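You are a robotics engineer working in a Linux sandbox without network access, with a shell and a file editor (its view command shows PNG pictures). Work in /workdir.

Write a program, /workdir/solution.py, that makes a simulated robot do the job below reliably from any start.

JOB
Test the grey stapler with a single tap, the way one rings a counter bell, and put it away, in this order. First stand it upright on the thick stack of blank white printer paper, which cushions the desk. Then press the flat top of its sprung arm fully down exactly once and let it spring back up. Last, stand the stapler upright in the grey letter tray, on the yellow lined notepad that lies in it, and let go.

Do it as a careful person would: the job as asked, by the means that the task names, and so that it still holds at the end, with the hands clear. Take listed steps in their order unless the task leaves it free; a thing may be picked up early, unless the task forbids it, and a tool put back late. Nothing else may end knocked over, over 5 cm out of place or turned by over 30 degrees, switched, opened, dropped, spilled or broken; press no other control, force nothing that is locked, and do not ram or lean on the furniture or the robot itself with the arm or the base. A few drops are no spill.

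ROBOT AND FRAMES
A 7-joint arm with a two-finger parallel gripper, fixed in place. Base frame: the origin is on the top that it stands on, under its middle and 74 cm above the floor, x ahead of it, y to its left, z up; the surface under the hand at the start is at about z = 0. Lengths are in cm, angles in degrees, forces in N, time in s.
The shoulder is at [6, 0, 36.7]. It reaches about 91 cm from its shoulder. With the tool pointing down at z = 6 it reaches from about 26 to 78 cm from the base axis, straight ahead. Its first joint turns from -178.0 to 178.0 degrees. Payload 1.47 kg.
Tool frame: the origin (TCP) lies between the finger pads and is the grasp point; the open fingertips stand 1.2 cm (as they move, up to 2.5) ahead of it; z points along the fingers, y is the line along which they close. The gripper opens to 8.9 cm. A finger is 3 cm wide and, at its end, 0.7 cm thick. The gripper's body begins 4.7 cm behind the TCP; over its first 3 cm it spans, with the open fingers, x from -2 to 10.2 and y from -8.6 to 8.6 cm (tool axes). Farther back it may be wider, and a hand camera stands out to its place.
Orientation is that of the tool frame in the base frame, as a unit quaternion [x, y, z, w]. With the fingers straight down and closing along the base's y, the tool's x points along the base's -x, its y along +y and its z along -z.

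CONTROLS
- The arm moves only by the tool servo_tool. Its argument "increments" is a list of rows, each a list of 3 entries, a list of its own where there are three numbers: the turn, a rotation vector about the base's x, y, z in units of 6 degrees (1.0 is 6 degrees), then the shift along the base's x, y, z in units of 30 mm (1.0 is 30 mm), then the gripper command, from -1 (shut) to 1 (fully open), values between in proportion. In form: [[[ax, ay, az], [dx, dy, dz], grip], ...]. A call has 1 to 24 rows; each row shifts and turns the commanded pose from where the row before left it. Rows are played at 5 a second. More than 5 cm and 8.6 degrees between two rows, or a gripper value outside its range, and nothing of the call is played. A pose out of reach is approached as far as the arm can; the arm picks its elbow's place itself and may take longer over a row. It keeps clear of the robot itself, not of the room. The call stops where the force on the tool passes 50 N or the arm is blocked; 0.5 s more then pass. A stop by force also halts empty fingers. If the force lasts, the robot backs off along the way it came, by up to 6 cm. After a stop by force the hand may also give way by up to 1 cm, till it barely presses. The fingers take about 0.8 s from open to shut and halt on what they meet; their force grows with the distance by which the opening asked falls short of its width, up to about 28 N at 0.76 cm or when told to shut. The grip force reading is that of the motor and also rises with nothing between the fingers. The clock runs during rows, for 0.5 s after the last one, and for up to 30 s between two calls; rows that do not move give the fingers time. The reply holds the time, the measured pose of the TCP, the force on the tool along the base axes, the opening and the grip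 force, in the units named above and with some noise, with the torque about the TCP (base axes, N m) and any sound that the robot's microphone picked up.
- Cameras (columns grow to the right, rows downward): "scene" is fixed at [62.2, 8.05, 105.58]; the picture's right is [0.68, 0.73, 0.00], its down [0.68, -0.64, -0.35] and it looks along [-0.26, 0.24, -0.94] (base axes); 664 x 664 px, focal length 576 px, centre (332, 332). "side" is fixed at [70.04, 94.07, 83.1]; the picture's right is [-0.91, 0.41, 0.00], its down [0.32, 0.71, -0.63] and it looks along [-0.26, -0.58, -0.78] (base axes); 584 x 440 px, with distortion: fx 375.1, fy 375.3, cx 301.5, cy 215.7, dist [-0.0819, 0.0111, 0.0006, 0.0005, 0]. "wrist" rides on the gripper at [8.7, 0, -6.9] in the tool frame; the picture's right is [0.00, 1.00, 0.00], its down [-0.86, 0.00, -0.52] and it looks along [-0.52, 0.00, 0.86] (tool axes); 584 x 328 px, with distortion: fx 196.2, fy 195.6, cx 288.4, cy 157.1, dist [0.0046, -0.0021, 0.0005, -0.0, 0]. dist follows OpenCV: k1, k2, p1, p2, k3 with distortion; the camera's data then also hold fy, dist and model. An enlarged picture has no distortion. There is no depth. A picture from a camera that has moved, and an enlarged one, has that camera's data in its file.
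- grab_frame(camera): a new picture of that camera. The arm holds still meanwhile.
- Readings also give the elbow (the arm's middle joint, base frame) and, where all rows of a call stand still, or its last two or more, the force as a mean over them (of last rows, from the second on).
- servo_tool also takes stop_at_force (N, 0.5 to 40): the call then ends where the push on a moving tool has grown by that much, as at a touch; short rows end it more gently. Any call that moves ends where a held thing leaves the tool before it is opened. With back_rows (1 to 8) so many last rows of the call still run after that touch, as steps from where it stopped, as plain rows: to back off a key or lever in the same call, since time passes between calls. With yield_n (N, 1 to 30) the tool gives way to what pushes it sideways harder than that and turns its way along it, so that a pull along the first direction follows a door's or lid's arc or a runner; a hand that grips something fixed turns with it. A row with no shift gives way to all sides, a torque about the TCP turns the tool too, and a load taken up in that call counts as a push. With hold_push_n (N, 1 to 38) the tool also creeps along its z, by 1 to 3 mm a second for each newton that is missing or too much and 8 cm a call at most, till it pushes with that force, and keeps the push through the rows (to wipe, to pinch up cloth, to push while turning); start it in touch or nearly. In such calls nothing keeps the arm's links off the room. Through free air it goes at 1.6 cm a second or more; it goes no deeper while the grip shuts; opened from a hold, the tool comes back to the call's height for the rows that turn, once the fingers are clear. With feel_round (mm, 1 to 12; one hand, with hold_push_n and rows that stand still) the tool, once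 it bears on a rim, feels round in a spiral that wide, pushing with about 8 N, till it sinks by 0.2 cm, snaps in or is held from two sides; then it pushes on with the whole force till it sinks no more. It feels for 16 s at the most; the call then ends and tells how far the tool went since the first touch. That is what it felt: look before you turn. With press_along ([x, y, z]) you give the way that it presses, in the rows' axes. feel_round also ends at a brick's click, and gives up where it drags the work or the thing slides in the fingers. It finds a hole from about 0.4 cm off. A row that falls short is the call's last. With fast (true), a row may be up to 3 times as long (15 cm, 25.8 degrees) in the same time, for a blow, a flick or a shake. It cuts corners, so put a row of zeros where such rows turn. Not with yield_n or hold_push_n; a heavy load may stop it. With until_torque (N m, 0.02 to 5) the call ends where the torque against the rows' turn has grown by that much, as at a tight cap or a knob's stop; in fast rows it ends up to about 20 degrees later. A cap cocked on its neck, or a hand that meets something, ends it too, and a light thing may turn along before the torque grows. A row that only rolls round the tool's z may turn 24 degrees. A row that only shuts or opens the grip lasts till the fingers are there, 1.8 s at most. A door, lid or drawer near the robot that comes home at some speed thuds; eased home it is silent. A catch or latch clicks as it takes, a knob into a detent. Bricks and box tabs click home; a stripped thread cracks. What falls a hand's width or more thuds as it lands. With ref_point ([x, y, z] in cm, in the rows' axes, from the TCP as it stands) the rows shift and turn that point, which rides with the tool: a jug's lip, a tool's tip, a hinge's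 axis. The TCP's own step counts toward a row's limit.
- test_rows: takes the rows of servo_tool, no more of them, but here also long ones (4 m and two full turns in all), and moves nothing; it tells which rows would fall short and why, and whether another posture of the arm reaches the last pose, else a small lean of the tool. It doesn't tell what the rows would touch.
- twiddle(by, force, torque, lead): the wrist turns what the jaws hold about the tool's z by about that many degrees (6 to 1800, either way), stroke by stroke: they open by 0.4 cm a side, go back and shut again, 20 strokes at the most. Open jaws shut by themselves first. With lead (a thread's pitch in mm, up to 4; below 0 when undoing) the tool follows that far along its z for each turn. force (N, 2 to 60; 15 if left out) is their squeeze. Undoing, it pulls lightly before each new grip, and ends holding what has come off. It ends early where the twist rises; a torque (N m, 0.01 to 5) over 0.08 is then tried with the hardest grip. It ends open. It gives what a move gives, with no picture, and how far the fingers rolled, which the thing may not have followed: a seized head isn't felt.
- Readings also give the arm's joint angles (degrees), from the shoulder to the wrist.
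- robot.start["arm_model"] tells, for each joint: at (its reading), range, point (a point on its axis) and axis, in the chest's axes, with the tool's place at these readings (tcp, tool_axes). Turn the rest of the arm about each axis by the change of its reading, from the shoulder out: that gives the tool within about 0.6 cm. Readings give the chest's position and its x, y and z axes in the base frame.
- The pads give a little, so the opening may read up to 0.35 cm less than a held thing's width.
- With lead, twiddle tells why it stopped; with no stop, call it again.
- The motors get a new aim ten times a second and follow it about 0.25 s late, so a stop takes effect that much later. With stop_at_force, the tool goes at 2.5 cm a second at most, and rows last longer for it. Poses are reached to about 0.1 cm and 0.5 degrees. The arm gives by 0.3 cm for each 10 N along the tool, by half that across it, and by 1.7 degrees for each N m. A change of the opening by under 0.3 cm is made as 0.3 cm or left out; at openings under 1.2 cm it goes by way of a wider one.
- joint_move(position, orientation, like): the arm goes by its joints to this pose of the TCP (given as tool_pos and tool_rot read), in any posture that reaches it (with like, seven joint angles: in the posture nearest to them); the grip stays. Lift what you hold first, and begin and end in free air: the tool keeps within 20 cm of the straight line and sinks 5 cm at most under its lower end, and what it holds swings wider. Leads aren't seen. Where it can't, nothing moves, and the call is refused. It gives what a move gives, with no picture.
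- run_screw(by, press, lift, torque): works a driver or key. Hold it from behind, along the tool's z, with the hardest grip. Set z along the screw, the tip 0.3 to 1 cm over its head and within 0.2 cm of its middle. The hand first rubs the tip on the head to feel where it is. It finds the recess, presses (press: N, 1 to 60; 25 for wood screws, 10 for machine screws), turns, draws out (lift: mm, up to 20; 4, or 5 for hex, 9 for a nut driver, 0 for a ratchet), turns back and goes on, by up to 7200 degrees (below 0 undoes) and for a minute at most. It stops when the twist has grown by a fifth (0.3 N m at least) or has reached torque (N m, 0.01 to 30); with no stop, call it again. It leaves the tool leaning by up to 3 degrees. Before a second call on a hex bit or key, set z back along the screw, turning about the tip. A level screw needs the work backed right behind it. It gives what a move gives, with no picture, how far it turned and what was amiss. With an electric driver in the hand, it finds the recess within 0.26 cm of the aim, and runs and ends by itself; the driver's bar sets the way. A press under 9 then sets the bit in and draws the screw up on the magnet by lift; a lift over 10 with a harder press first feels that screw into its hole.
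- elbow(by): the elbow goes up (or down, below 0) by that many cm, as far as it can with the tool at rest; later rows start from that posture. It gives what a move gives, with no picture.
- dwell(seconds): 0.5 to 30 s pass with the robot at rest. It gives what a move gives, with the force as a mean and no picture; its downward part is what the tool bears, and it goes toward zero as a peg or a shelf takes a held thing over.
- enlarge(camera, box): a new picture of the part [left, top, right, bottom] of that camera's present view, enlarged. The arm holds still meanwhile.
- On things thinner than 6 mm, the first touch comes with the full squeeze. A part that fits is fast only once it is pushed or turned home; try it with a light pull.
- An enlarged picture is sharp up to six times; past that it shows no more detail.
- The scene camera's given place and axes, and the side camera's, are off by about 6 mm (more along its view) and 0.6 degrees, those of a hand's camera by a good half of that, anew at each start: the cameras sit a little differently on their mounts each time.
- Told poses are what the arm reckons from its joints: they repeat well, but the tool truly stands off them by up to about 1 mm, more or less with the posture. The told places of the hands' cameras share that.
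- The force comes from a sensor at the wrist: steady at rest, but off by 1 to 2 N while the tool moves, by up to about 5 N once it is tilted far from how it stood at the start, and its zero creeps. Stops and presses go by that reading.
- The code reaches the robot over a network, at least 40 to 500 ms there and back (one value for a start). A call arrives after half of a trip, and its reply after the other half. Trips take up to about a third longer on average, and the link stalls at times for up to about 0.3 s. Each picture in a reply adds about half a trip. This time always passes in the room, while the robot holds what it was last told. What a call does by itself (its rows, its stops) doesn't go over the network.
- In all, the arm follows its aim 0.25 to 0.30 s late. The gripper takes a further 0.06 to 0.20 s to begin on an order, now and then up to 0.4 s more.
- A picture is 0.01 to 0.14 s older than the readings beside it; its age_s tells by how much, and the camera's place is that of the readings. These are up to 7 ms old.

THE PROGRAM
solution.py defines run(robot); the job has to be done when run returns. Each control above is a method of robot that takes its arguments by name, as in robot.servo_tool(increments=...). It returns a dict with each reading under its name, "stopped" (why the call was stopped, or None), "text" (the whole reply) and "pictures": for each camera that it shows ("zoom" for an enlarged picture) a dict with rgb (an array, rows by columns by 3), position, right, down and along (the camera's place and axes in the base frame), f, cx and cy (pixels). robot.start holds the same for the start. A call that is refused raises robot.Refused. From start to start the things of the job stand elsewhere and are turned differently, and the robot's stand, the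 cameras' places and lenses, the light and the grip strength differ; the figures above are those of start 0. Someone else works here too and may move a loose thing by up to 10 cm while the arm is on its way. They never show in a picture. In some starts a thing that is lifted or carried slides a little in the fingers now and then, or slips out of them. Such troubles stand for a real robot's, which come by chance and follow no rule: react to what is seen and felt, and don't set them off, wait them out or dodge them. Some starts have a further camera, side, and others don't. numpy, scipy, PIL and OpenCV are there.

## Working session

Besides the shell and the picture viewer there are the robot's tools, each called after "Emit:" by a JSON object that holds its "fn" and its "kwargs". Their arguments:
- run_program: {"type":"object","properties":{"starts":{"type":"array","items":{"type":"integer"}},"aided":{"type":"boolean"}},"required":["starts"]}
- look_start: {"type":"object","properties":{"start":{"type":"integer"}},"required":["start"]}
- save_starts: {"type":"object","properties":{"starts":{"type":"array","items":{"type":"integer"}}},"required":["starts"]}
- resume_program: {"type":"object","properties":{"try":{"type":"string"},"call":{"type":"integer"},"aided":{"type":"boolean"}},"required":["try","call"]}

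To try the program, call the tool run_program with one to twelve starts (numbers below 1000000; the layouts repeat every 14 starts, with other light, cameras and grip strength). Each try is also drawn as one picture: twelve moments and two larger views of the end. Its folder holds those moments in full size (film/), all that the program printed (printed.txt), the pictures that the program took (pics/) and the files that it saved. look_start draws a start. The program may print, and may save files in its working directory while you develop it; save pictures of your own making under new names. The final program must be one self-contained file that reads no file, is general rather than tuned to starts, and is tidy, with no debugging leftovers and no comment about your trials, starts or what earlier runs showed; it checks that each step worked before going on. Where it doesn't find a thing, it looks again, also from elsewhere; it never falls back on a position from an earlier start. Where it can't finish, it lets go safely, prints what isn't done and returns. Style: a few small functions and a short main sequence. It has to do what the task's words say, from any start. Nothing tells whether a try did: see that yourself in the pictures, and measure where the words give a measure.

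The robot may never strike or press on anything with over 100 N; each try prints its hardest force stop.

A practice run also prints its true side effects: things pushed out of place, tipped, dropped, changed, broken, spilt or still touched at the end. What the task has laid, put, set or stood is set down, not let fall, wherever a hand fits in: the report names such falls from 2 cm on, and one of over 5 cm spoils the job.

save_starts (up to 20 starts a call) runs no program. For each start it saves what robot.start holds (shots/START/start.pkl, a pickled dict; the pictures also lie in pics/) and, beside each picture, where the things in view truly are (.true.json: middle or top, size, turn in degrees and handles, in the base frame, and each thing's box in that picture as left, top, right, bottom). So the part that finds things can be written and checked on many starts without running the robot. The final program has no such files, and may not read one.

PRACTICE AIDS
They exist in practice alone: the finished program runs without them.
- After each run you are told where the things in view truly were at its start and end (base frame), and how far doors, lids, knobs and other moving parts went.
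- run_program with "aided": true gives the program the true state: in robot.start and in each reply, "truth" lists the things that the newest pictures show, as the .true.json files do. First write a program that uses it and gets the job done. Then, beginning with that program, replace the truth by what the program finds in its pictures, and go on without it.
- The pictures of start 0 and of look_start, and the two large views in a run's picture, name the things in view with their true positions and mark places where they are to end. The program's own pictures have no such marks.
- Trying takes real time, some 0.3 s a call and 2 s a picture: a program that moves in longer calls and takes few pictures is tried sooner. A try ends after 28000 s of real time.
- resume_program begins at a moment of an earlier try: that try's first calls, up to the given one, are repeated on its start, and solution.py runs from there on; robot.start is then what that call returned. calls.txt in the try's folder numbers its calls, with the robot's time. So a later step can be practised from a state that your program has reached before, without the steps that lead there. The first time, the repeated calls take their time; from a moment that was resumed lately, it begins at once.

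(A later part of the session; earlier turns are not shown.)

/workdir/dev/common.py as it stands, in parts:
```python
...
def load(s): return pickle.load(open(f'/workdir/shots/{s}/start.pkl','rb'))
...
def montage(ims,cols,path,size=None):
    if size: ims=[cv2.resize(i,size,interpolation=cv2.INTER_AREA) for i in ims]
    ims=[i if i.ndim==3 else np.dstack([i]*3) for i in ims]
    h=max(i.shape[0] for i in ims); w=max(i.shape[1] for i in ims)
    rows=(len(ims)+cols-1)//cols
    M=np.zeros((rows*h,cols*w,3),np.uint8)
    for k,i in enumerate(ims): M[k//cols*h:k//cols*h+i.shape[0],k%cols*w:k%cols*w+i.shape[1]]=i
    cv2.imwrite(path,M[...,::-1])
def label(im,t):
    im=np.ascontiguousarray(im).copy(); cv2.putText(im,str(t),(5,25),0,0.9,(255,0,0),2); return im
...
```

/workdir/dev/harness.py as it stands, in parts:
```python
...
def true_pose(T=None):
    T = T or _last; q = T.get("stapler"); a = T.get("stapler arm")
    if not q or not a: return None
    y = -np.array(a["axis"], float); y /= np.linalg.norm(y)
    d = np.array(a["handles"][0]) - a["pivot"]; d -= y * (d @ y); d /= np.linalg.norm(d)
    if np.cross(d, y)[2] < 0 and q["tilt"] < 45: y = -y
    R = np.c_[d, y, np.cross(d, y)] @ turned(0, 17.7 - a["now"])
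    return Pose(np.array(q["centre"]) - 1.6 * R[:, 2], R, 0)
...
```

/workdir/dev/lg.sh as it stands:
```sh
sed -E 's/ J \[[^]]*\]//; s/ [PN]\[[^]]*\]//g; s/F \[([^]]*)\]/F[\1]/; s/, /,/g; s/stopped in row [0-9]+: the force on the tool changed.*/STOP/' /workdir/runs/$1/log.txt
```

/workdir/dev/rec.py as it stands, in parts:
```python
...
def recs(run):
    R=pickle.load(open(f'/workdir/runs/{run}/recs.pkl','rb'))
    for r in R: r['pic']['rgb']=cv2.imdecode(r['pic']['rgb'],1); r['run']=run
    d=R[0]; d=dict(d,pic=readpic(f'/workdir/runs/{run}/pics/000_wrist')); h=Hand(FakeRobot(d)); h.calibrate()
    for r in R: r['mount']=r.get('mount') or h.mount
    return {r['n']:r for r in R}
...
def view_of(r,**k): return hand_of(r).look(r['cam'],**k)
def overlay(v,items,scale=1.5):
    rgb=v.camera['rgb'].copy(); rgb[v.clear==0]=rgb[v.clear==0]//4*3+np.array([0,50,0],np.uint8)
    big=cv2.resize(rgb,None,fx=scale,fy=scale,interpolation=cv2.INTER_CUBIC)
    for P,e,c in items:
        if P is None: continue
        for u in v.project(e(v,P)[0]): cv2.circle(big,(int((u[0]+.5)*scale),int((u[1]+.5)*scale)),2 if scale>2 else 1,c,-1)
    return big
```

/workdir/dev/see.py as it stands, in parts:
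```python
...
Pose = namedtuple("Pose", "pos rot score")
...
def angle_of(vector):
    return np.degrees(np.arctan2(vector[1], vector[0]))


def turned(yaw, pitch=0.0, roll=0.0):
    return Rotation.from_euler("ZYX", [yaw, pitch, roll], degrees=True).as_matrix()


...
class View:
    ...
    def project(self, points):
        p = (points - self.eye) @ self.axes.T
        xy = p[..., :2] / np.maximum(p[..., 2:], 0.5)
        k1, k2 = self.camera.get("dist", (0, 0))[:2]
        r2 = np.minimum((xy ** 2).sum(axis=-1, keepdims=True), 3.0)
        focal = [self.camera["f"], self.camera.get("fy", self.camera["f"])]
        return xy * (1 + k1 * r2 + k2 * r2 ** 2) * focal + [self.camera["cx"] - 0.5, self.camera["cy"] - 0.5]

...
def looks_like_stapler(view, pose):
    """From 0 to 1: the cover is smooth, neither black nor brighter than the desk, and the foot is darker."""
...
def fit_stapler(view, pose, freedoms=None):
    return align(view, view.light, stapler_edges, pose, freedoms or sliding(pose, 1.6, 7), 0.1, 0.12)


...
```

```bash
cd /workdir/dev; python3 sm.py 014
```

```text
== 014_start28 105 
  |j3|max 23 j6 8 j7 97
  still 0.69 0.63 0.44 0.69 0.55 | sheet 0.66 0.54 | tap ['2.33 thud No']
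   30 deliver>lower>move 40.0 [46.9,39.1,5.4] h-6 l0 r-0 g 3.54 S[46.9,39.1,2.8] y-6 t0 arm -0.0 stopped 
   59 deliver>lower>move 84.5 [64.7,52.9,5.5] h48 l27 r-0 g 3.54 S[65.3,53.6,2.8] y48 t0 arm -0.0 stopped in row 10: the force on the tool changed by as 
== 014_start29 105 
  |j3|max 25 j6 2 j7 72
  still 0.69 0.56 0.58 0.67 0.63 | sheet 0.67 0.47 | tap ['2.4199999999']
  hold 28 (-0.1, 4.3, 0, '0.61') (-0.1, 4.3, 0, '0.69') (-0.0, 4.2, 0, '0.00')
   30 deliver>lower>move 44.7 [44.0,34.1,5.4] h46 l0 r0 g 3.52 S[44.0,34.1,2.8] y-134 t0 arm -0.0 stopped 
   59 deliver>lower>move 88.7 [58.3,54.6,5.2] h48 l15 r-0 g 3.52 S[58.6,54.9,2.8] y-132 t0 arm -0.0 stopped 
== 014_start30 138 
  |j3|max 23 j6 -15 j7 66
  still 0.72 0.58 0.73 0.58 0.45 0.68 0.58 | sheet 0.64 0.57 | tap ['2.26 thud No']
   25 deliver>carry>move 43.6 [43.6,43.2,12.8] h-27 l-0 r-0 g 0.0 S[43.2,42.7,1.6] y-32 t0 arm -0.0 stopped in row 5: the held thing left the tool; the c
   26 deliver>let_go>grip 45.3 [43.6,43.3,12.8] h-27 l-0 r-0 g 6.0 S[43.2,42.7,1.6] y-32 t0 arm -0.0  
   27 deliver>let_go>rise>move 46.6 [43.6,43.2,18.0] h-27 l-0 r-0 g 6.0 S[43.2,42.7,1.6] y-32 t0 arm -0.0  
   45 deliver>lower>move 79.3 [37.0,22.1,5.4] h42 l0 r-0 g 3.53 S[36.9,22.0,2.8] y42 t0 arm -0.0 stopped 
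  hold 70 (-0.7, 4.3, 14, '0.41') (-1.2, 6.0, 12, '0.68') (-1.4, 6.1, 15, '0.00')
  hold 78 (-1.2, 5.9, 13, '0.70') (-1.4, 6.2, 18, '0.71') (-1.4, 6.2, 19, '0.00')
   80 deliver>lower>move 137.2 [62.5,50.6,8.3] h48 l12 r-0 g 3.55 S[62.5,50.7,3.6] y48 t6 arm -0.0 stopped 
   81 deliver>lower>move 138.6 [62.4,50.6,8.4] h48 l12 r-0 g 3.55 S[62.5,50.7,3.6] y48 t7 arm -0.0 stopped 
== 014_start31 105 
  |j3|max 23 j6 12 j7 96
  still 0.70 0.62 0.48 0.66 0.56 | sheet 0.65 0.46 | tap ['2.26 thud No']
   30 deliver>lower>move 43.0 [50.3,37.8,5.4] h-15 l0 r-0 g 3.51 S[50.3,37.7,2.8] y-14 t0 arm -0.0 stopped 
   59 deliver>lower>move 91.9 [64.9,53.1,5.5] h48 l27 r-0 g 3.51 S[65.5,53.7,2.8] y48 t0 arm -0.0 stopped 
== 014_start32 125 
  |j3|max 32 j6 17 j7 103
  still 0.13 0.66 0.45 0.61 0.71 0.57 | sheet 0.60 0.61 | tap ['2.5199999999']
   38 deliver>lower>move 56.4 [49.1,40.1,5.4] h-17 l0 r-0 g 3.51 S[49.3,40.0,2.8] y163 t0 arm -0.0 stopped in row 10: the force on the tool changed by as
   67 deliver>lower>move 103.0 [64.4,53.2,5.3] h49 l27 r-0 g 3.51 S[65.1,53.9,2.8] y-131 t1 arm -0.0 stopped in row 10: the force on the tool changed by 
== 014_start33 114 
  |j3|max 12 j6 -18 j7 68
  still 0.08 0.70 0.51 0.56 0.66 0.60 | sheet 0.52 0.49 | tap ['2.5199999999']
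   35 deliver>lower>move 54.7 [48.8,33.9,5.7] h42 l-0 r0 g 3.52 S[48.9,34.2,3.0] y-138 t2 arm -0.0 stopped 
   64 deliver>lower>move 99.1 [65.2,53.2,5.8] h48 l27 r0 g 3.52 S[65.8,54.1,3.0] y-132 t2 arm -0.0 stopped 
   65 deliver>lower>move 100.3 [65.1,53.1,5.8] h48 l27 r0 g 3.52 S[65.8,54.1,3.0] y-132 t2 arm -0.0 stopped 
== 014_start34 188 Stopped: the stapler was not found. Not done: standing it on the notepad.
  |j3|max 28 j6 -9 j7 33
  still 0.64 0.59 0.58 0.68 0.61 | sheet 0.66 | tap ['2.49 thud No']
  hold 30 (-0.3, 4.4, 0, '0.58') (-0.3, 4.3, 1, '0.66') (-0.2, 4.2, 0, '0.00')
   32 deliver>lower>move 45.1 [39.2,28.0,5.5] h42 l-0 r-0 g 3.53 S[39.0,27.8,2.8] y-139 t0 arm -0.0 stopped 
  hold 63 (-0.9, 4.1, -15, '0.58') (-0.4, 4.9, -7, '0.78') (-0.3, 4.8, -7, '0.00')
  hold 65 (-0.6, 4.9, -7, '0.53') (-0.1, 5.0, -3, '0.72') (-0.0, 5.1, -3, '0.00')
   80 deliver>let_go>move 96.1 [61.7,50.2,6.6] h49 l7 r0 g 3.53 S[62.0,50.5,3.1] y-131 t3 arm -0.0 stopped 
   81 deliver>let_go>grip 97.7 [61.7,50.2,6.6] h49 l7 r0 g 5.96 S[62.0,50.7,2.8] y-131 t0 arm -0.0  
   82 deliver>let_go>rise>move 99.3 [61.8,50.3,17.9] h49 l7 r0 g 5.96 S[62.0,50.7,2.8] y-131 t0 arm -0.0  
== 014_start35 111 
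  |j3|max 15 j6 -41 j7 13
  still 0.69 0.66 0.59 0.67 0.60 | sheet 0.53 0.48 | tap ['2.4099999999']
   30 deliver>lower>move 57.3 [53.7,-6.9,5.5] h-2 l0 r0 g 3.52 S[53.7,-7.0,2.9] y178 t1 arm -0.0 stopped 
   63 deliver>lower>move 118.4 [87.5,-3.4,5.4] h3 l36 r-0 g 3.52 S[88.6,-3.4,2.8] y-178 t0 arm -0.0 stopped 
== 014_start36 188 Stopped: the stapler could not be gripped. Not done: standing it on the notepad.
  |j3|max 64 j6 -36 j7 66
  still 0.56 0.45 0.63 0.65 0.41 0.48 0.46 0.40 0.43 0.40 0.42 | sheet 0.51 0.33 | tap ['1.9099999999']
  hold 28 (-0.1, 4.3, -1, '0.40') (0.1, 4.4, -9, '0.46') (-0.3, 4.2, 0, '0.00')
   30 deliver>lower>move 48.5 [54.9,37.8,5.4] h42 l0 r0 g 3.51 S[54.6,37.7,2.8] y-138 t1 arm -0.0 stopped 
  hold 55 (-1.3, 5.0, 42, '0.56') (-1.3, 4.6, 31, '0.56') (-2.0, 4.1, -42, '0.00')
  hold 57 (-1.0, 4.9, 41, '0.37') (0.1, 5.1, 27, '0.51') (-2.4, 4.2, -42, '0.00')
  hold 59 (0.1, 5.2, 28, '0.38') (-1.1, 4.8, 44, '0.56') (-2.2, 4.2, -41, '0.00')
  hold 61 (-1.2, 4.8, 44, '0.58') (-1.1, 4.8, 47, '0.58') (-2.2, 4.3, -42, '0.00')
  hold 63 (-1.1, 4.9, 44, '0.45') (0.2, 5.6, 39, '0.52') (-2.3, 4.2, -42, '0.00')
  hold 65 (-1.2, 4.9, 44, '0.54') (-1.3, 4.8, 42, '0.55') (-2.3, 4.4, -42, '0.00')
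  hold 67 (-1.2, 4.9, 44, '0.54') (-1.3, 4.7, 41, '0.54') (-2.4, 4.4, -42, '0.00')
  hold 69 (-1.2, 4.9, 44, '0.54') (-1.3, 4.9, 40, '0.56') (-2.3, 4.4, -42, '0.00')
  hold 71 (-1.2, 4.9, 44, '0.54') (-1.0, 4.6, 50, '0.53') (-2.3, 4.3, -42, '0.00')
  hold 73 (-1.2, 4.9, 44, '0.54') (-1.0, 4.3, 48, '0.53') (-2.3, 4.4, -42, '0.00')
  hold 75 (-1.2, 4.9, 44, '0.54') (-1.3, 4.8, 43, '0.55') (-2.4, 4.4, -42, '0.00')
  hold 77 (-1.2, 4.9, 44, '0.54') (0.1, 5.5, 34, '0.53') (-2.4, 4.4, -42, '0.00')
   78 deliver>let_go>move 110.3 [66.4,55.2,8.9] h-3 l45 r1 g 3.51 S[67.7,54.8,5.7] y177 t2 arm -0.0  
   79 deliver>let_go>grip 111.7 [66.4,55.2,8.9] h-3 l45 r1 g 5.97 S[68.1,54.8,2.8] y175 t0 arm -0.0  
   80 deliver>let_go>rise>move 113.3 [66.4,55.2,18.0] h-3 l45 r1 g 5.97 S[68.1,54.8,2.8] y175 t0 arm -0.0  
   120 let_go>rise>move 174.4 [67.0,54.5,18.1] h-3 l41 r1 g 5.97 S[68.1,54.8,2.8] y175 t0 arm -0.0  
== 014_start37 105 
  |j3|max 23 j6 -16 j7 72
  still 0.67 0.62 0.41 0.62 0.55 | sheet 0.65 0.45 | tap ['2.3399999999']
   30 deliver>lower>move 39.5 [50.9,34.0,5.7] h42 l0 r0 g 3.53 S[50.8,34.0,2.8] y42 t0 arm -0.0 stopped 
   59 deliver>lower>move 80.1 [64.6,53.6,5.5] h48 l27 r-0 g 3.53 S[65.1,54.3,2.8] y48 t0 arm -0.0 stopped 
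== 014_start38 61 standing the stapler on the paper stack, tapping it, standing it on the notepad.
  |j3|max 17 j6 15 j7 49
  still 0.11 | sheet | tap []
   41 let_go>rise>move 48.1 [16.6,20.5,18.0] h82 l0 r-0 g 6.01 S[16.4,20.2,1.6] y-90 t0 arm -0.0  
== 014_start39 111 
  |j3|max 5 j6 -6 j7 14
  still 0.76 0.64 0.46 0.70 0.60 | sheet 0.53 0.49 | tap ['2.3000000000']
   30 deliver>lower>move 42.3 [37.1,28.2,5.4] h46 l-0 r0 g 3.52 S[37.2,28.3,2.8] y45 t0 arm -0.0 stopped 
   63 deliver>lower>move 88.2 [58.3,53.7,5.4] h48 l13 r-0 g 3.52 S[58.6,54.0,2.8] y48 t0 arm 0.0 stopped 
```

```bash
cd /workdir/dev; sh lg.sh 014_start38 | sed -n '18,61p' | cut -c1-170; echo; sh lg.sh 014_start34 | sed -n '97,150p' | cut -c1-190
```

```text
11 locate>look_down_on>move 14.0 [49.6,29.2,20.0] h34 l1 r-0 F[0.6,0.2,-0.3] g 8.89 S[22.1,27.3,1.6] y-76 t0 arm -0.0  
12 locate>look_down_on>look wrist
  # spot paper stack <[48.6,28.3,1.2] [130,0,0] 0.79>
13 pick_up>locate>guesses>look scene
  # spot stapler <[-2.5,16.6,0.0] [-158,0,0] 0.43>
14 pick_up>locate>guesses>look side
  # spot stapler <[21.8,27.6,0.0] [104,0,0] 0.79>
15 pick_up>locate>guesses>look wrist
  # spot stapler <[52.8,46.2,1.2] [-43,0,0] 0.51>
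16 pick_up>locate>look_down_on>move 21.5 [22.6,29.1,20.0] h60 l-0 r-0 F[0.3,-0.6,0.1] g 8.89 S[22.1,27.3,1.6] y-76 t0 arm -0.0  
17 pick_up>locate>look_down_on>look wrist
  # spot stapler <[22.1,27.2,0.0] [105,0,0] 0.68>
18 pick_up>grip 23.3 [22.7,29.1,20.0] h60 l-0 r-0 F[0.6,-0.3,-0.2] g 6.01 S[22.1,27.3,1.6] y-76 t0 arm -0.0  
19 pick_up>move 25.3 [22.1,27.2,9.7] h104 l0 r0 F[0.1,0.0,0.0] g 6.01 S[19.3,24.0,1.6] y-84 t0 arm -0.0  
20 pick_up>still_there>look wrist
  # spot stapler <[15.3,23.8,0.0] [57,0,0] 0.30>
  # still <[21.7,27.4,0.0] [98,0,0] 0.11>
21 pick_up>locate>look_down_on>rise>move 26.8 [22.0,27.2,18.0] h104 l0 r0 F[0.4,-0.3,-0.4] g 6.01 S[16.4,20.2,1.6] y-90 t0 arm -0.0  
22 pick_up>locate>look_down_on>move 28.6 [15.9,25.4,20.0] h69 l0 r-0 F[0.3,0.4,-0.2] g 6.01 S[16.4,20.2,1.6] y-90 t0 arm -0.0  
23 pick_up>locate>look_down_on>look wrist
  # spot stapler <[16.5,20.0,0.0] [90,0,0] 0.66>
24 pick_up>move 30.6 [16.4,21.5,12.5] h84 l-0 r-0 F[0.6,-0.4,-0.4] g 6.01 S[16.4,20.2,1.6] y-90 t0 arm -0.0  
25 pick_up>locate>look_down_on>rise>move 31.6 [16.4,21.5,18.1] h84 l-0 r-0 F[0.3,-0.1,-0.4] g 6.01 S[16.4,20.2,1.6] y-90 t0 arm -0.0  
26 pick_up>locate>look_down_on>move 33.0 [17.3,21.6,20.0] h62 l0 r0 F[0.2,0.0,-0.8] g 6.01 S[16.4,20.2,1.6] y-90 t0 arm -0.0  
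27 pick_up>locate>look_down_on>look wrist
  # spot stapler <[16.4,20.1,0.0] [90,0,0] 0.66>
28 pick_up>move 34.9 [16.6,20.5,12.5] h82 l-0 r0 F[0.1,0.2,-0.5] g 6.01 S[16.4,20.2,1.6] y-90 t0 arm -0.0  
29 pick_up>locate>look_down_on>rise>move 35.9 [16.6,20.5,18.0] h83 l-0 r0 F[0.3,-0.4,-0.2] g 6.01 S[16.4,20.2,1.6] y-90 t0 arm -0.0  
30 pick_up>locate>look_down_on>move 37.1 [17.2,21.6,20.0] h62 l-0 r0 F[0.2,0.0,-0.8] g 6.01 S[16.4,20.2,1.6] y-90 t0 arm -0.0  
31 pick_up>locate>look_down_on>look wrist
  # spot stapler <[16.4,20.2,0.0] [90,0,0] 0.66>
32 pick_up>move 39.0 [16.6,20.6,12.6] h82 l-0 r-0 F[0.0,0.0,-0.5] g 6.01 S[16.4,20.2,1.6] y-90 t0 arm -0.0  
33 pick_up>locate>look_down_on>rise>move 40.0 [16.6,20.5,18.0] h82 l0 r-0 F[0.5,0.2,-0.7] g 6.01 S[16.4,20.2,1.6] y-90 t0 arm -0.0  
34 pick_up>locate>look_down_on>move 41.2 [17.2,21.7,20.0] h63 l-0 r0 F[0.0,-0.1,-0.6] g 6.01 S[16.4,20.2,1.6] y-90 t0 arm -0.0  
35 pick_up>locate>look_down_on>look wrist
  # spot stapler <[16.4,20.1,0.0] [90,0,0] 0.67>
36 pick_up>move 43.0 [16.7,20.6,12.6] h82 l0 r-0 F[0.4,-0.1,-0.1] g 6.01 S[16.4,20.2,1.6] y-90 t0 arm -0.0  
37 pick_up>locate>look_down_on>rise>move 44.0 [16.6,20.5,18.0] h82 l0 r-0 F[0.3,0.1,-0.1] g 6.01 S[16.4,20.2,1.6] y-90 t0 arm -0.0  
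38 pick_up>locate>look_down_on>move 45.2 [17.2,21.7,20.0] h63 l-0 r0 F[0.1,-0.2,-0.3] g 6.01 S[16.4,20.2,1.6] y-90 t0 arm -0.0  
39 pick_up>locate>look_down_on>look wrist
  # spot stapler <[16.4,20.1,0.0] [90,0,0] 0.67>
40 pick_up>move 47.1 [16.6,20.6,12.6] h82 l-0 r-0 F[0.4,0.1,0.2] g 6.01 S[16.4,20.2,1.6] y-90 t0 arm -0.0  
41 let_go>rise>move 48.1 [16.6,20.5,18.0] h82 l0 r-0 F[0.5,0.4,-0.8] g 6.01 S[16.4,20.2,1.6] y-90 t0 arm -0.0  

  # hold <[-0.8,-0.0,4.1] [0,-14,-180] 0.62> <[-0.8,-0.0,4.0] [0,-15,-180] 0.63> true <[-0.7,0.0,4.1] [0,-15,180] 0.00>
62 deliver>carry>move 83.4 [62.4,50.8,12.6] h49 l15 r-0 F[-0.5,-0.8,-2.0] g 3.53 S[62.9,51.4,9.5] y-131 t8 arm -0.0  
63 deliver>look wrist
  # hold <[-0.9,-0.0,4.1] [0,-15,-180] 0.58> <[-0.4,-0.0,4.9] [0,-7,-180] 0.78> true <[-0.3,0.0,4.8] [0,-7,-180] 0.00>
64 deliver>carry>move 84.9 [62.4,50.7,9.2] h48 l9 r0 F[-1.0,-0.5,-1.5] g 3.53 S[62.8,51.2,5.8] y-132 t5 arm -0.0  
65 deliver>look wrist
  # hold <[-0.6,-0.0,4.9] [0,-7,-180] 0.53> <[-0.1,-0.0,5.0] [0,-3,-180] 0.72> true <[-0.0,-0.0,5.1] [0,-3,180] 0.00>
66 deliver>carry>move 86.2 [62.3,50.7,9.2] h48 l8 r0 F[-0.2,-0.8,-1.0] g 3.53 S[62.7,51.1,5.7] y-132 t4 arm -0.0  
67 deliver>look wrist
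  # hold <[-0.1,-0.0,5.0] [0,-3,-180] 0.73> <[-0.1,-0.0,5.1] [0,-3,-180] 0.73> true <[0.0,0.0,5.0] [0,-3,-180] 0.00>
68 deliver>carry>move 87.6 [62.2,50.6,9.2] h48 l8 r-0 F[-0.3,-0.5,-2.2] g 3.53 S[62.6,51.0,5.7] y-132 t4 arm -0.0  
69 deliver>look wrist
  # hold <[-0.1,-0.0,5.1] [0,-3,-180] 0.73> <[-0.1,-0.0,5.1] [0,-3,-180] 0.73> true <[0.0,0.0,5.1] [0,-4,-180] 0.00>
70 deliver>carry>move 88.7 [62.1,50.5,9.0] h48 l8 r0 F[-0.1,-0.9,-2.0] g 3.53 S[62.5,50.9,5.6] y-132 t4 arm -0.0  
71 deliver>look wrist
  # hold <[-0.1,-0.0,5.1] [0,-3,-180] 0.73> <[-0.1,-0.0,5.1] [0,-3,-180] 0.73> true <[0.0,0.0,5.1] [0,-3,180] 0.00>
72 deliver>carry>move 90.0 [62.0,50.4,9.1] h48 l8 r0 F[0.0,-0.7,-1.2] g 3.53 S[62.4,50.9,5.6] y-132 t4 arm -0.0  
73 deliver>look wrist
  # hold <[-0.1,-0.0,5.1] [0,-3,-180] 0.72> <[-0.1,-0.0,5.0] [0,-3,-180] 0.72> true <[-0.0,-0.0,5.1] [0,-4,180] 0.00>
74 deliver>carry>move 91.3 [61.9,50.4,9.1] h48 l7 r0 F[-0.4,-0.6,-1.9] g 3.53 S[62.3,50.8,5.6] y-132 t3 arm -0.0  
75 deliver>look wrist
  # hold <[-0.1,-0.0,5.0] [0,-3,-180] 0.72> <[-0.1,-0.0,5.0] [0,-3,-180] 0.73> true <[-0.1,-0.0,5.1] [0,-3,180] 0.00>
76 deliver>carry>move 92.5 [61.9,50.4,9.0] h48 l7 r0 F[-0.1,-0.8,-1.7] g 3.53 S[62.2,50.8,5.5] y-132 t3 arm -0.0  
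77 deliver>look wrist
  # hold <[-0.1,-0.0,5.0] [0,-3,-180] 0.72> <[-0.1,-0.0,5.1] [0,-3,-180] 0.73> true <[0.0,-0.0,5.0] [0,-4,180] 0.00>
78 deliver>carry>move 93.6 [61.7,50.4,8.9] h48 l7 r0 F[-0.5,-0.5,-1.9] g 3.53 S[62.1,50.7,5.5] y-132 t3 arm -0.0  
79 deliver>look wrist
  # hold <[-0.1,-0.0,5.0] [0,-3,-180] 0.70> <[-0.1,-0.0,5.2] [0,-6,-180] 0.70> true <[-0.0,0.0,5.1] [0,-4,-180] 0.00>
80 deliver>let_go>move 96.1 [61.7,50.2,6.6] h49 l7 r0 F[-0.3,-0.3,-1.6] g 3.53 S[62.0,50.5,3.1] y-131 t3 arm -0.0 STOP
81 deliver>let_go>grip 97.7 [61.7,50.2,6.6] h49 l7 r0 F[-0.3,-0.4,0.5] g 5.96 S[62.0,50.7,2.8] y-131 t0 arm -0.0  
82 deliver>let_go>rise>move 99.3 [61.8,50.3,17.9] h49 l7 r0 F[-0.6,-0.4,0.0] g 5.96 S[62.0,50.7,2.8] y-131 t0 arm -0.0  
83 stands_on>locate>look_down_on>move 100.9 [57.0,46.2,20.1] h42 l26 r-0 F[-0.4,-0.3,0.7] g 5.96 S[62.0,50.7,2.8] y-131 t0 arm -0.0  
84 stands_on>locate>look_down_on>look wrist
  # spot stapler <[60.8,49.2,1.2] [-133,0,0] 0.39>
85 stands_on>locate>guesses>look scene
  # spot stapler <[64.4,65.3,0.0] [-49,0,0] 0.39>
86 stands_on>locate>guesses>look side
  # spot stapler <[55.2,88.2,1.9] [-14,0,90] 0.33>
87 stands_on>locate>guesses>look wrist
  # spot stapler <[61.0,49.2,1.2] [-132,0,0] 0.38>
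88 stands_on>locate>look_down_on>move 108.1 [58.8,59.2,20.0] h48 l30 r0 F[-0.8,-0.7,1.0] g 5.96 S[62.0,50.7,2.8] y-131 t0 arm -0.0  
89 stands_on>locate>look_down_on>look wrist
  # spot stapler None
90 stands_on>locate>look_down_on>move 110.9 [56.4,45.0,20.0] h42 l24 r0 F[-0.4,-0.5,0.5] g 5.96 S[62.0,50.7,2.8] y-131 t0 arm -0.0  
91 stands_on>locate>look_down_on>look wrist
  # spot stapler <[60.8,49.0,1.2] [-133,0,0] 0.35>
92 stands_on>locate>guesses>look_down_on>move 114.8 [51.4,10.3,34.0] h13 l-0 r0 F[-0.2,-0.5,0.5] g 5.96 S[62.0,50.7,2.8] y-131 t0 arm -0.0  
93 stands_on>locate>guesses>look_down_on>look wrist
94 stands_on>locate>guesses>look scene
  # spot stapler <[61.2,51.2,1.2] [48,0,0] 0.72>
95 stands_on>locate>guesses>look side
  # spot stapler <[55.2,88.2,1.9] [-14,0,90] 0.33>
96 stands_on>locate>guesses>look wrist
  # spot stapler <[0.5,8.2,1.9] [97,0,90] 0.42>
```

```bash
cd /workdir/dev; sh lg.sh 014_start36 | sed -n '20,90p' | cut -c1-170; cat > t1.py <<'E'
from rec import *
ims=[]
for run,ns in (('014_start34',[84,91]),('014_start36',[28,36,45,47])):
    R=recs(run)
    print(run,[ (n,r['who'][-25:]) for n,r in R.items() if r['cam']=='wrist'][:22], R[min(R)]['mount'][0], list(R.values())[-1]['mount'][0])
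    for n in ns:
        if n not in R: continue
        r=R[n]; v=view_of(r); T=true_pose(r['truth'])
        ims.append(label(overlay(v,[(T,stapler_edges,(255,0,0))],1.3),f'{run[4:]} {n}'))
montage(ims,2,'/workdir/pics/a.png')
E
python3 t1.py
```

```text
  # spot paper stack <[54.8,37.6,1.2] [45,0,0] 0.88>
13 pick_up>locate>guesses>look scene
  # spot stapler <[43.5,50.8,0.0] [87,0,0] 0.79>
14 pick_up>locate>guesses>look side
  # spot stapler <[45.5,49.6,0.0] [87,0,0] 0.73>
15 pick_up>locate>guesses>look wrist
  # spot stapler <[44.8,50.7,0.0] [88,0,0] 0.82>
16 pick_up>locate>look_down_on>move 27.5 [43.1,48.4,20.0] h53 l14 r0 F[0.7,-0.1,0.4] g 8.88 S[44.6,50.4,1.6] y-93 t0 arm -0.0  
17 pick_up>locate>look_down_on>look wrist
  # spot stapler <[45.2,50.5,0.0] [-93,0,0] 0.65>
18 pick_up>grip 29.8 [43.1,48.4,20.0] h53 l14 r0 F[0.8,-0.1,0.0] g 5.99 S[44.6,50.4,1.6] y-93 t0 arm -0.0  
19 pick_up>move 32.0 [45.2,50.5,9.6] h87 l-0 r-0 F[0.2,0.1,-0.3] g 5.99 S[44.6,50.4,1.6] y-93 t0 arm -0.0  
20 pick_up>still_there>look wrist
  # spot stapler <[44.9,50.8,0.0] [-94,0,0] 0.55>
  # still <[45.0,50.8,0.0] [-93,0,0] 0.56>
21 pick_up>move 37.4 [45.2,50.5,4.2] h87 l-0 r-0 F[0.4,-0.3,-0.2] g 5.99 S[44.6,50.4,1.6] y-93 t0 arm -0.0  
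22 pick_up>still_there>look wrist
  # spot stapler <[45.0,50.8,0.0] [-95,0,0] 0.43>
  # still <[45.0,50.5,0.0] [-95,0,0] 0.45>
23 pick_up>grip 39.6 [45.2,50.6,4.2] h87 l0 r0 F[-0.7,0.1,0.4] g 3.51 S[44.8,50.4,1.6] y-93 t1 arm -0.0  
24 pick_up>look wrist
  # settle <[45.3,50.5,0.0] [-96,0,0] 0.45> <[-0.1,0.1,4.2] [-177,0,-180] 0.45> true <[-0.2,-0.4,4.2] [0,0,-179] 0.00>
25 deliver>carry>move 41.2 [45.1,50.5,7.4] h87 l0 r-0 F[0.3,-0.2,-2.3] g 3.51 S[44.8,50.3,4.8] y-93 t1 arm -0.0  
26 deliver>look wrist
  # hold <[-0.0,0.1,4.2] [-177,0,180] 0.44> <[-0.4,0.1,3.2] [-176,15,-179] 0.46> true <[-0.1,-0.2,4.2] [0,0,-179] 0.00>
27 deliver>carry>move 44.2 [54.7,37.8,7.5] h42 l0 r0 F[0.5,0.5,-2.6] g 3.51 S[54.4,37.8,4.8] y-138 t1 arm -0.0  
28 deliver>look wrist
  # hold <[-0.1,0.1,4.3] [-177,-1,180] 0.40> <[0.1,0.1,4.4] [-177,-9,179] 0.46> true <[-0.3,-0.0,4.2] [0,0,-180] 0.00>
  # spot paper stack None
  # sheet <[54.9,37.9,1.2] [47,0,0] 0.51>
29 deliver>lower>move 46.0 [54.9,37.7,6.7] h42 l0 r0 F[0.6,0.2,-2.5] g 3.51 S[54.6,37.7,4.1] y-138 t1 arm -0.0  
30 deliver>lower>move 48.5 [54.9,37.8,5.4] h42 l0 r0 F[0.5,-0.2,-2.5] g 3.51 S[54.6,37.7,2.8] y-138 t1 arm -0.0 STOP
31 deliver>grip 49.9 [54.9,37.8,5.5] h42 l0 r0 F[0.6,-0.2,-0.2] g 5.97 S[54.6,37.7,2.8] y-138 t0 arm -0.0  
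32 stands_on>locate>look_down_on>rise>move 51.9 [54.8,37.7,18.0] h42 l0 r-0 F[0.5,0.3,-0.2] g 5.97 S[54.6,37.7,2.8] y-138 t0 arm -0.0  
33 stands_on>locate>look_down_on>move 53.0 [53.0,36.4,20.0] h38 l12 r0 F[0.6,0.1,-0.1] g 5.97 S[54.6,37.7,2.8] y-138 t0 arm -0.0  
34 stands_on>locate>look_down_on>look wrist
  # spot stapler <[55.0,37.6,1.2] [40,0,0] 0.64>
35 stands_on>locate>look_down_on>move 55.0 [53.1,36.2,20.0] h38 l12 r0 F[0.4,0.2,0.1] g 5.97 S[54.6,37.7,2.8] y-138 t0 arm -0.0  
36 stands_on>locate>look_down_on>look wrist
  # spot paper stack <[54.9,37.6,1.2] [45,0,0] 0.87>
37 tap>press>move 57.7 [58.0,40.2,14.5] h41 l0 r0 F[0.3,-0.1,-0.2] g 5.97 S[54.6,37.7,2.8] y-138 t0 arm -0.0  
38 tap>press>grip 60.3 [58.0,40.2,14.5] h41 l0 r0 F[0.3,0.0,-0.3] g 0.0 S[54.6,37.7,2.8] y-138 t0 arm -0.0  
39 tap>press>move 61.5 [58.1,40.2,10.3] h41 l0 r0 F[0.5,0.1,-0.3] g 0.0 S[54.6,37.7,2.8] y-138 t0 arm -0.0  
40 tap>press>still_there>look wrist
  # spot stapler None
  # still <[54.7,37.9,1.2] [39,0,0] 0.63>
41 tap>press 66.0 [57.7,39.9,13.0] h41 l0 r0 F[0.2,-0.1,-0.2] g 0.0 S[54.6,37.7,2.8] y-138 t0 arm -0.0  thud
  # tap 1.9099999999999984 thud None
42 locate>look_down_on>rise>move 67.2 [57.7,39.8,18.0] h41 l0 r0 F[0.2,-0.2,-0.4] g 0.0 S[54.6,37.7,2.8] y-138 t0 arm -0.0  
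43 locate>look_down_on>grip 69.0 [57.8,39.9,18.0] h41 l0 r0 F[0.4,-0.3,-0.3] g 5.97 S[54.6,37.7,2.8] y-138 t0 arm -0.0  
44 locate>look_down_on>move 70.9 [64.1,52.4,20.0] h42 l30 r0 F[0.4,0.2,-0.4] g 5.97 S[54.6,37.7,2.8] y-138 t0 arm -0.0  
45 locate>look_down_on>look wrist
  # spot notepad <[70.3,58.0,1.2] [138,0,0] 0.51>
46 pick_up>locate>look_down_on>move 73.7 [53.1,36.2,20.0] h38 l12 r-0 F[0.9,0.2,-0.3] g 5.97 S[54.6,37.7,2.8] y-138 t0 arm -0.0  
47 pick_up>locate>look_down_on>look wrist
  # spot stapler <[55.1,37.7,1.2] [-139,0,0] 0.63>
48 pick_up>move 76.5 [54.0,36.8,11.2] h41 l41 r-0 F[0.5,0.2,0.1] g 5.97 S[54.6,37.7,2.8] y-138 t0 arm -0.0  
49 pick_up>still_there>look wrist
  # spot stapler <[54.9,37.6,1.2] [42,0,0] 0.69>
  # still <[55.2,37.8,1.2] [-137,0,0] 0.65>
50 pick_up>move 81.6 [54.0,36.7,5.6] h41 l42 r0 F[0.5,0.0,-0.8] g 5.97 S[54.6,37.7,2.8] y-138 t0 arm -0.0  
51 pick_up>still_there>look wrist
  # spot stapler <[55.0,37.7,1.2] [42,0,0] 0.54>
  # still <[55.3,38.0,1.2] [-135,0,0] 0.41>
52 pick_up>grip 83.8 [54.0,36.7,5.6] h41 l42 r0 F[0.5,0.2,-0.2] g 3.51 S[54.7,37.7,2.8] y-138 t0 arm -0.0  
53 pick_up>look wrist
  # settle <[55.8,38.4,1.2] [-137,0,0] 0.50> <[-1.2,-0.1,4.9] [177,42,178] 0.50> true <[-2.1,-0.3,4.1] [0,-42,-180] 0.00>
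54 deliver>carry>move 85.8 [54.0,36.7,13.0] h41 l42 r0 F[0.7,0.2,-2.3] g 3.51 S[54.7,37.7,10.2] y-138 t0 arm -0.0  
55 deliver>look wrist
  # hold <[-1.3,-0.1,5.0] [177,42,178] 0.56> <[-1.3,-0.1,4.6] [177,31,179] 0.56> true <[-2.0,-0.3,4.1] [0,-42,-180] 0.00>
56 deliver>carry>move 89.6 [67.2,54.5,13.0] h48 l42 r-0 F[0.5,-0.2,-2.9] g 3.51 S[67.8,55.4,9.9] y-132 t0 arm -0.0  
014_start34 [(1, 'prepare>calibrate>look'), (7, 'locate>guesses>look'), (9, 'locate>look_down_on>look'), (12, 'locate>guesses>look'), (14, 'locate>look_down_on>look'), (17, 'ck_up>locate>guesses>look'), (19, '>locate>look_down_on>look'), (22, 'pick_up>still_there>look'), (24, 'pick_up>still_there>look'), (26, 'pick_up>look'), (28, 'deliver>look'), (30, 'deliver>look'), (36, '>locate>look_down_on>look'), (38, '>locate>look_down_on>look'), (42, 'ap>press>still_there>look'), (47, 'locate>look_down_on>look'), (49, '>locate>look_down_on>look'), (51, 'pick_up>still_there>look'), (53, 'pick_up>still_there>look'), (55, 'pick_up>look'), (57, 'deliver>look'), (59, 'deliver>look')] [ 9.0805 -0.4425 -7.257 ] [ 9.0445 -0.4445 -7.265 ]
014_start36 [(1, 'prepare>calibrate>look'), (5, 'locate>guesses>look'), (7, 'locate>look_down_on>look'), (10, 'locate>guesses>look'), (12, 'locate>look_down_on>look'), (15, 'ck_up>locate>guesses>look'), (17, '>locate>look_down_on>look'), (20, 'pick_up>still_there>look'), (22, 'pick_up>still_there>look'), (24, 'pick_up>look'), (26, 'deliver>look'), (28, 'deliver>look'), (34, '>locate>look_down_on>look'), (36, '>locate>look_down_on>look'), (40, 'ap>press>still_there>look'), (45, 'locate>look_down_on>look'), (47, '>locate>look_down_on>look'), (49, 'pick_up>still_there>look'), (51, 'pick_up>still_there>look'), (53, 'pick_up>look'), (55, 'deliver>look'), (57, 'deliver>look')] [ 7.81503018e+00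  4.71626511e-04 -6.47414908e+00] [ 7.80594934  0.01272922 -6.44606813]
```

View /workdir/pics/a.png

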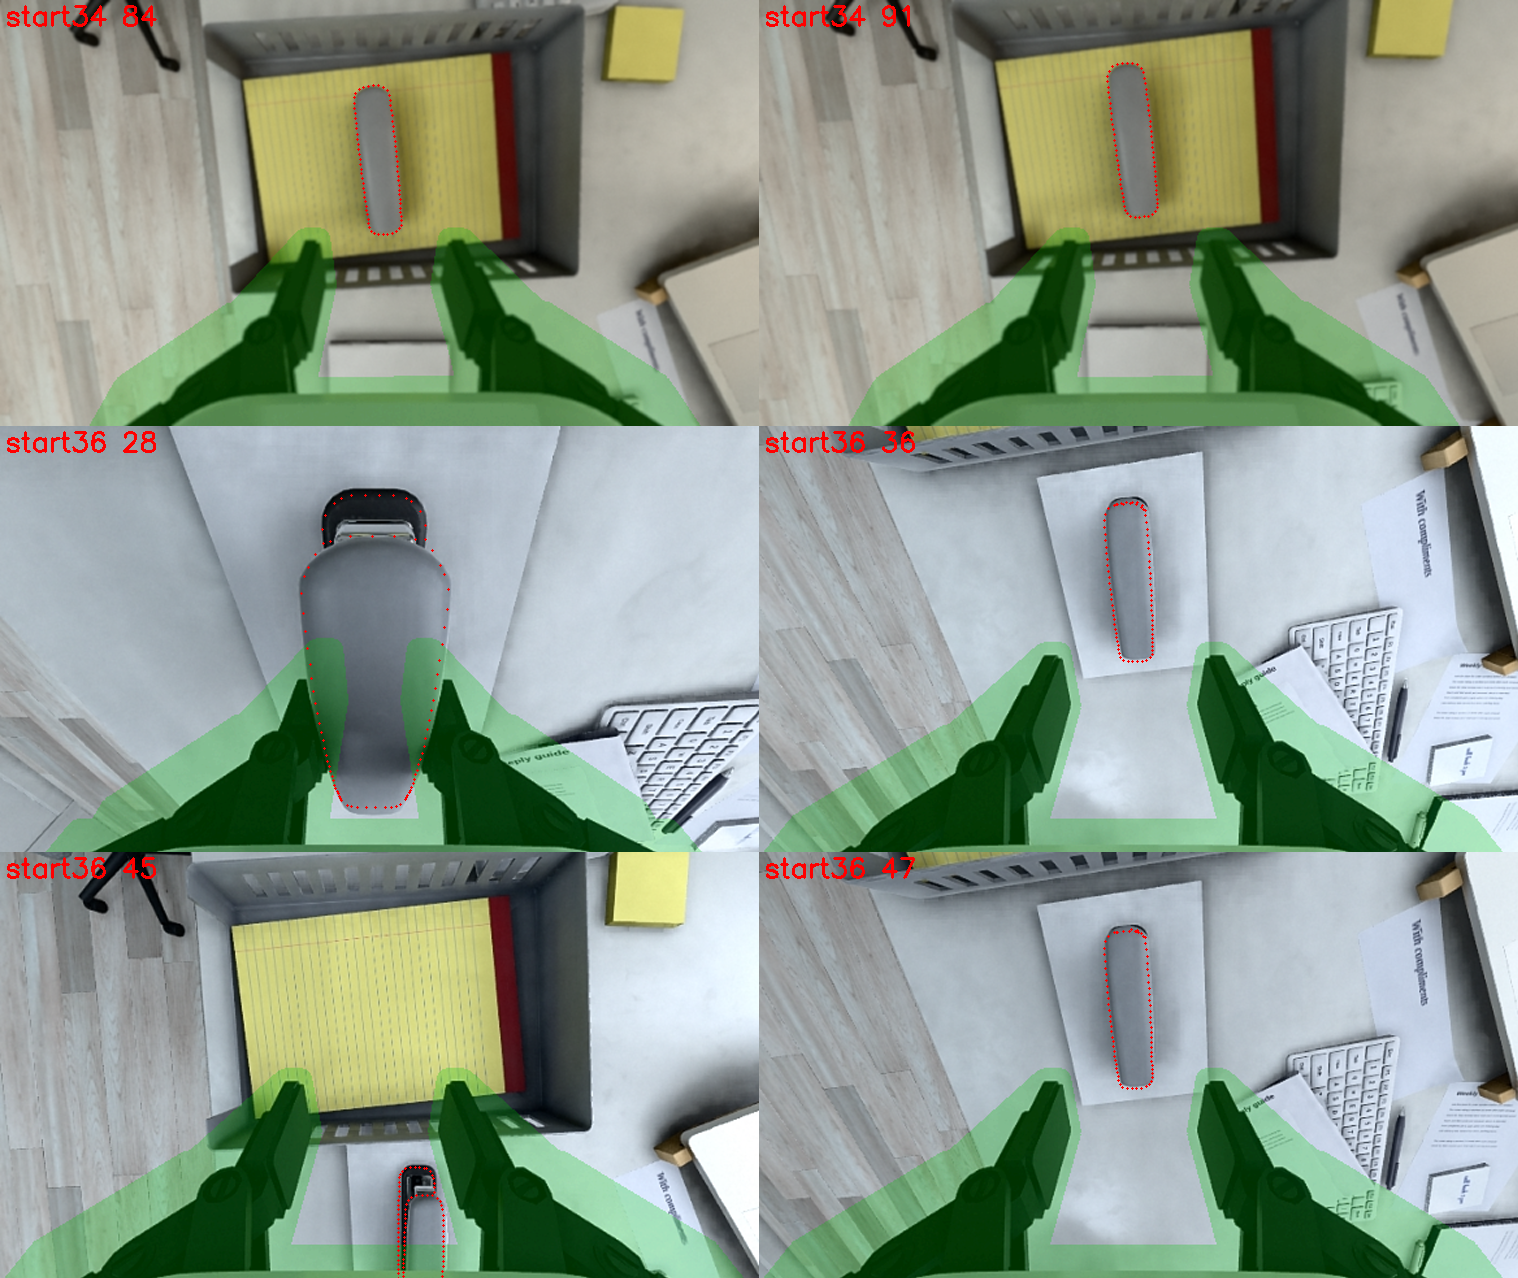

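```bash
cd /workdir/dev; cat > data.py <<'E'
from rec import *
def allrecs(prefixes=('010','011','012','013','014','015','016','017','018','019')):
    for d in sorted(glob.glob('/workdir/runs/*/recs.pkl')):
        run=d.split('/')[-2]
        if run[:3] in prefixes:
            R=recs(run); last=list(R.values())[-1]['mount']
            for r in R.values():
                if r['n']>1: r['mount']=last; yield r
E
cat > t2.py <<'E'
from data import *
rows=[]
for r in allrecs():
    if r['cam']!='wrist' or 'deliver' in r['who']: continue
    T=true_pose(r['truth'])
    if T is None or T.rot[2,2]<0.99: continue
    v=view_of(r); u=v.project(T.pos+[0,0,3])
    if not(60<u[0]<520 and 40<u[1]<240): continue
    T=Pose(np.append(T.pos[:2],1.2*(T.pos[2]>.6)),turned(angle_of(T.rot[:,0])),0)
    d=(v.eye-T.pos-[0,0,3])@T.rot
    a=fit_stapler(v,T); b=fit_stapler(v,T._replace(rot=T.rot@turned(180)))
    if a.score<0.3: continue
    rows.append((r['run'],r['n'],r['who'].split('>')[-2],np.degrees(np.arctan2(d[0],d[2])),np.degrees(np.arctan2(abs(d[1]),d[2])),np.linalg.norm(d),a.score,b.score))
pickle.dump(rows,open('t2.pkl','wb'))
for who in sorted(set(x[2] for x in rows)):
  for lo,hi in ((0,5),(5,10),(10,15),(15,20),(20,30),(30,45),(45,90)):
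    m=np.array([x[6]-x[7] for x in rows if x[2]==who and lo<=x[4]<hi])
    if len(m): print(who,lo,hi,len(m),np.round(np.percentile(m,[0,10,50,90]),2))
E
time python3 t2.py
```

```text
guesses 0 5 5 [0.   0.01 0.09 0.12]
guesses 5 10 3 [0.   0.07 0.32 0.32]
guesses 10 15 5 [0.04 0.07 0.12 0.17]
guesses 15 20 1 [0.23 0.23 0.23 0.23]
guesses 20 30 6 [0.04 0.12 0.29 0.31]
guesses 30 45 14 [0.13 0.17 0.22 0.28]
guesses 45 90 8 [0.01 0.06 0.11 0.17]
look_down_on 0 5 112 [-0.05 -0.01  0.08  0.28]
look_down_on 5 10 19 [0.02 0.05 0.23 0.33]
look_down_on 10 15 30 [0.03 0.05 0.09 0.15]
look_down_on 15 20 16 [-0.02 -0.    0.03  0.13]
look_down_on 20 30 11 [0.1  0.1  0.22 0.29]
look_down_on 30 45 7 [0.13 0.16 0.2  0.27]
look_down_on 45 90 7 [0.05 0.05 0.1  0.14]
pick_up 0 5 54 [-0.02  0.05  0.1   0.26]
still_there 0 5 141 [-0.09  0.    0.14  0.39]
still_there 10 15 3 [0.01 0.01 0.02 0.04]
real	0m21.519s
user	0m20.664s
sys	0m0.311s
```

```bash
cd /workdir/dev; sh lg.sh 014_start36 | sed -n '91,102p' | cut -c1-170; cat > t3.py <<'E'
from data import *
rows=[]
for r in allrecs():
    if 'deliver' in r['who']: continue
    T=true_pose(r['truth'])
    if T is None or T.rot[2,2]<0.99: continue
    v=view_of(r); u=v.project(T.pos+[0,0,3])
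    if r['cam']=='wrist' and not(60<u[0]<520 and 40<u[1]<240): continue
    if r['cam']!='wrist' and not(20<u[0]<560 and 20<u[1]<420): continue
    T=Pose(np.append(T.pos[:2],1.2*(T.pos[2]>.6)),turned(angle_of(T.rot[:,0])),0)
    N=r['truth'].get('notepad'); onpad=bool(N and np.linalg.norm(T.pos[:2]-N['centre'][:2])<9)
    log=np.log(cv2.GaussianBlur(r['pic']['rgb'].astype(np.float32),(0,0),0.7)+12)
    s=[]
    for L in (log.mean(2),log[...,:2].mean(2),log@np.float32([.4,.5,.1])):
        v.light=np.ascontiguousarray(L); a=fit_stapler(v,T); s.append(a.score*looks_like_stapler(v,a))
    rows.append((r['cam'],onpad,*s))
for k in sorted(set(x[:2] for x in rows)):
    m=np.array([x[2:] for x in rows if x[:2]==k]); print(k,len(m),*[np.round(np.percentile(m[:,j],[0,10,50]),2) for j in range(3)])
E
time python3 t3.py; python3 - <<'E'
import pickle
s=pickle.load(open('/workdir/shots/0/start.pkl','rb'))
for j in s['arm_model']['joints'] if isinstance(s['arm_model'],dict) and 'joints' in s['arm_model'] else s['arm_model']: print(j)
E
grep -E '^(24|28|16) ' ../runs/014_start38/log.txt | sed 's/.*J/J/'
```

```text
57 deliver>look wrist
  # hold <[-1.0,-0.1,4.9] [177,41,178] 0.37> <[0.1,-0.1,5.1] [178,27,179] 0.51> true <[-2.4,-0.2,4.2] [-1,-42,-179] 0.00>
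58 deliver>carry>move 91.6 [67.2,54.4,7.7] h48 l27 r-0 F[-0.4,-1.1,-0.1] g 3.51 S[67.4,54.7,4.5] y-132 t14 arm 1.4  
59 deliver>look wrist
  # hold <[0.1,-0.1,5.2] [178,28,179] 0.38> <[-1.1,-0.1,4.8] [177,44,178] 0.56> true <[-2.2,-0.0,4.2] [-1,-41,-179] 0.00>
60 deliver>carry>move 93.8 [67.2,54.4,15.4] h48 l27 r1 F[0.4,-0.1,-2.7] g 3.51 S[67.4,54.7,12.1] y-131 t15 arm -0.0  
61 deliver>look wrist
  # hold <[-1.2,-0.1,4.8] [177,44,178] 0.58> <[-1.1,-0.1,4.8] [177,47,178] 0.58> true <[-2.2,-0.0,4.3] [-1,-42,-180] 0.00>
62 deliver>carry>move 95.9 [67.1,54.4,12.8] h48 l44 r-0 F[0.4,0.2,-2.2] g 3.51 S[67.9,55.4,9.7] y-131 t2 arm -0.0  
63 deliver>look wrist
  # hold <[-1.1,-0.1,4.9] [177,44,178] 0.45> <[0.2,-0.1,5.6] [177,39,178] 0.52> true <[-2.3,-0.2,4.2] [-1,-42,-179] 0.00>
  # spot notepad <[70.7,53.5,1.2] [48,0,0] 0.51>
('scene', False) 79 [0.   0.07 0.7 ] [0.   0.07 0.71] [0.   0.07 0.7 ]
('scene', True) 4 [0.   0.08 0.48] [0.   0.1  0.53] [0.   0.09 0.52]
('side', False) 83 [0.   0.6  0.75] [0.   0.61 0.75] [0.   0.6  0.75]
('side', True) 6 [0.29 0.4  0.53] [0.73 0.73 0.74] [0.71 0.71 0.72]
('wrist', False) 369 [0.   0.45 0.66] [0.   0.45 0.66] [0.   0.45 0.66]
('wrist', True) 73 [0.  0.4 0.5] [0.   0.51 0.57] [0.   0.44 0.54]
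at
range
point
axis
slides
tcp
tool_axes
J [72, -14, -12, 154, -5, 39, 4]  
J [71, -16, -9, 175, -7, 22, -16]  
J [69, -19, -10, 177, -8, 22, -15]  
real	0m41.066s
user	0m39.910s
sys	0m0.225s
```

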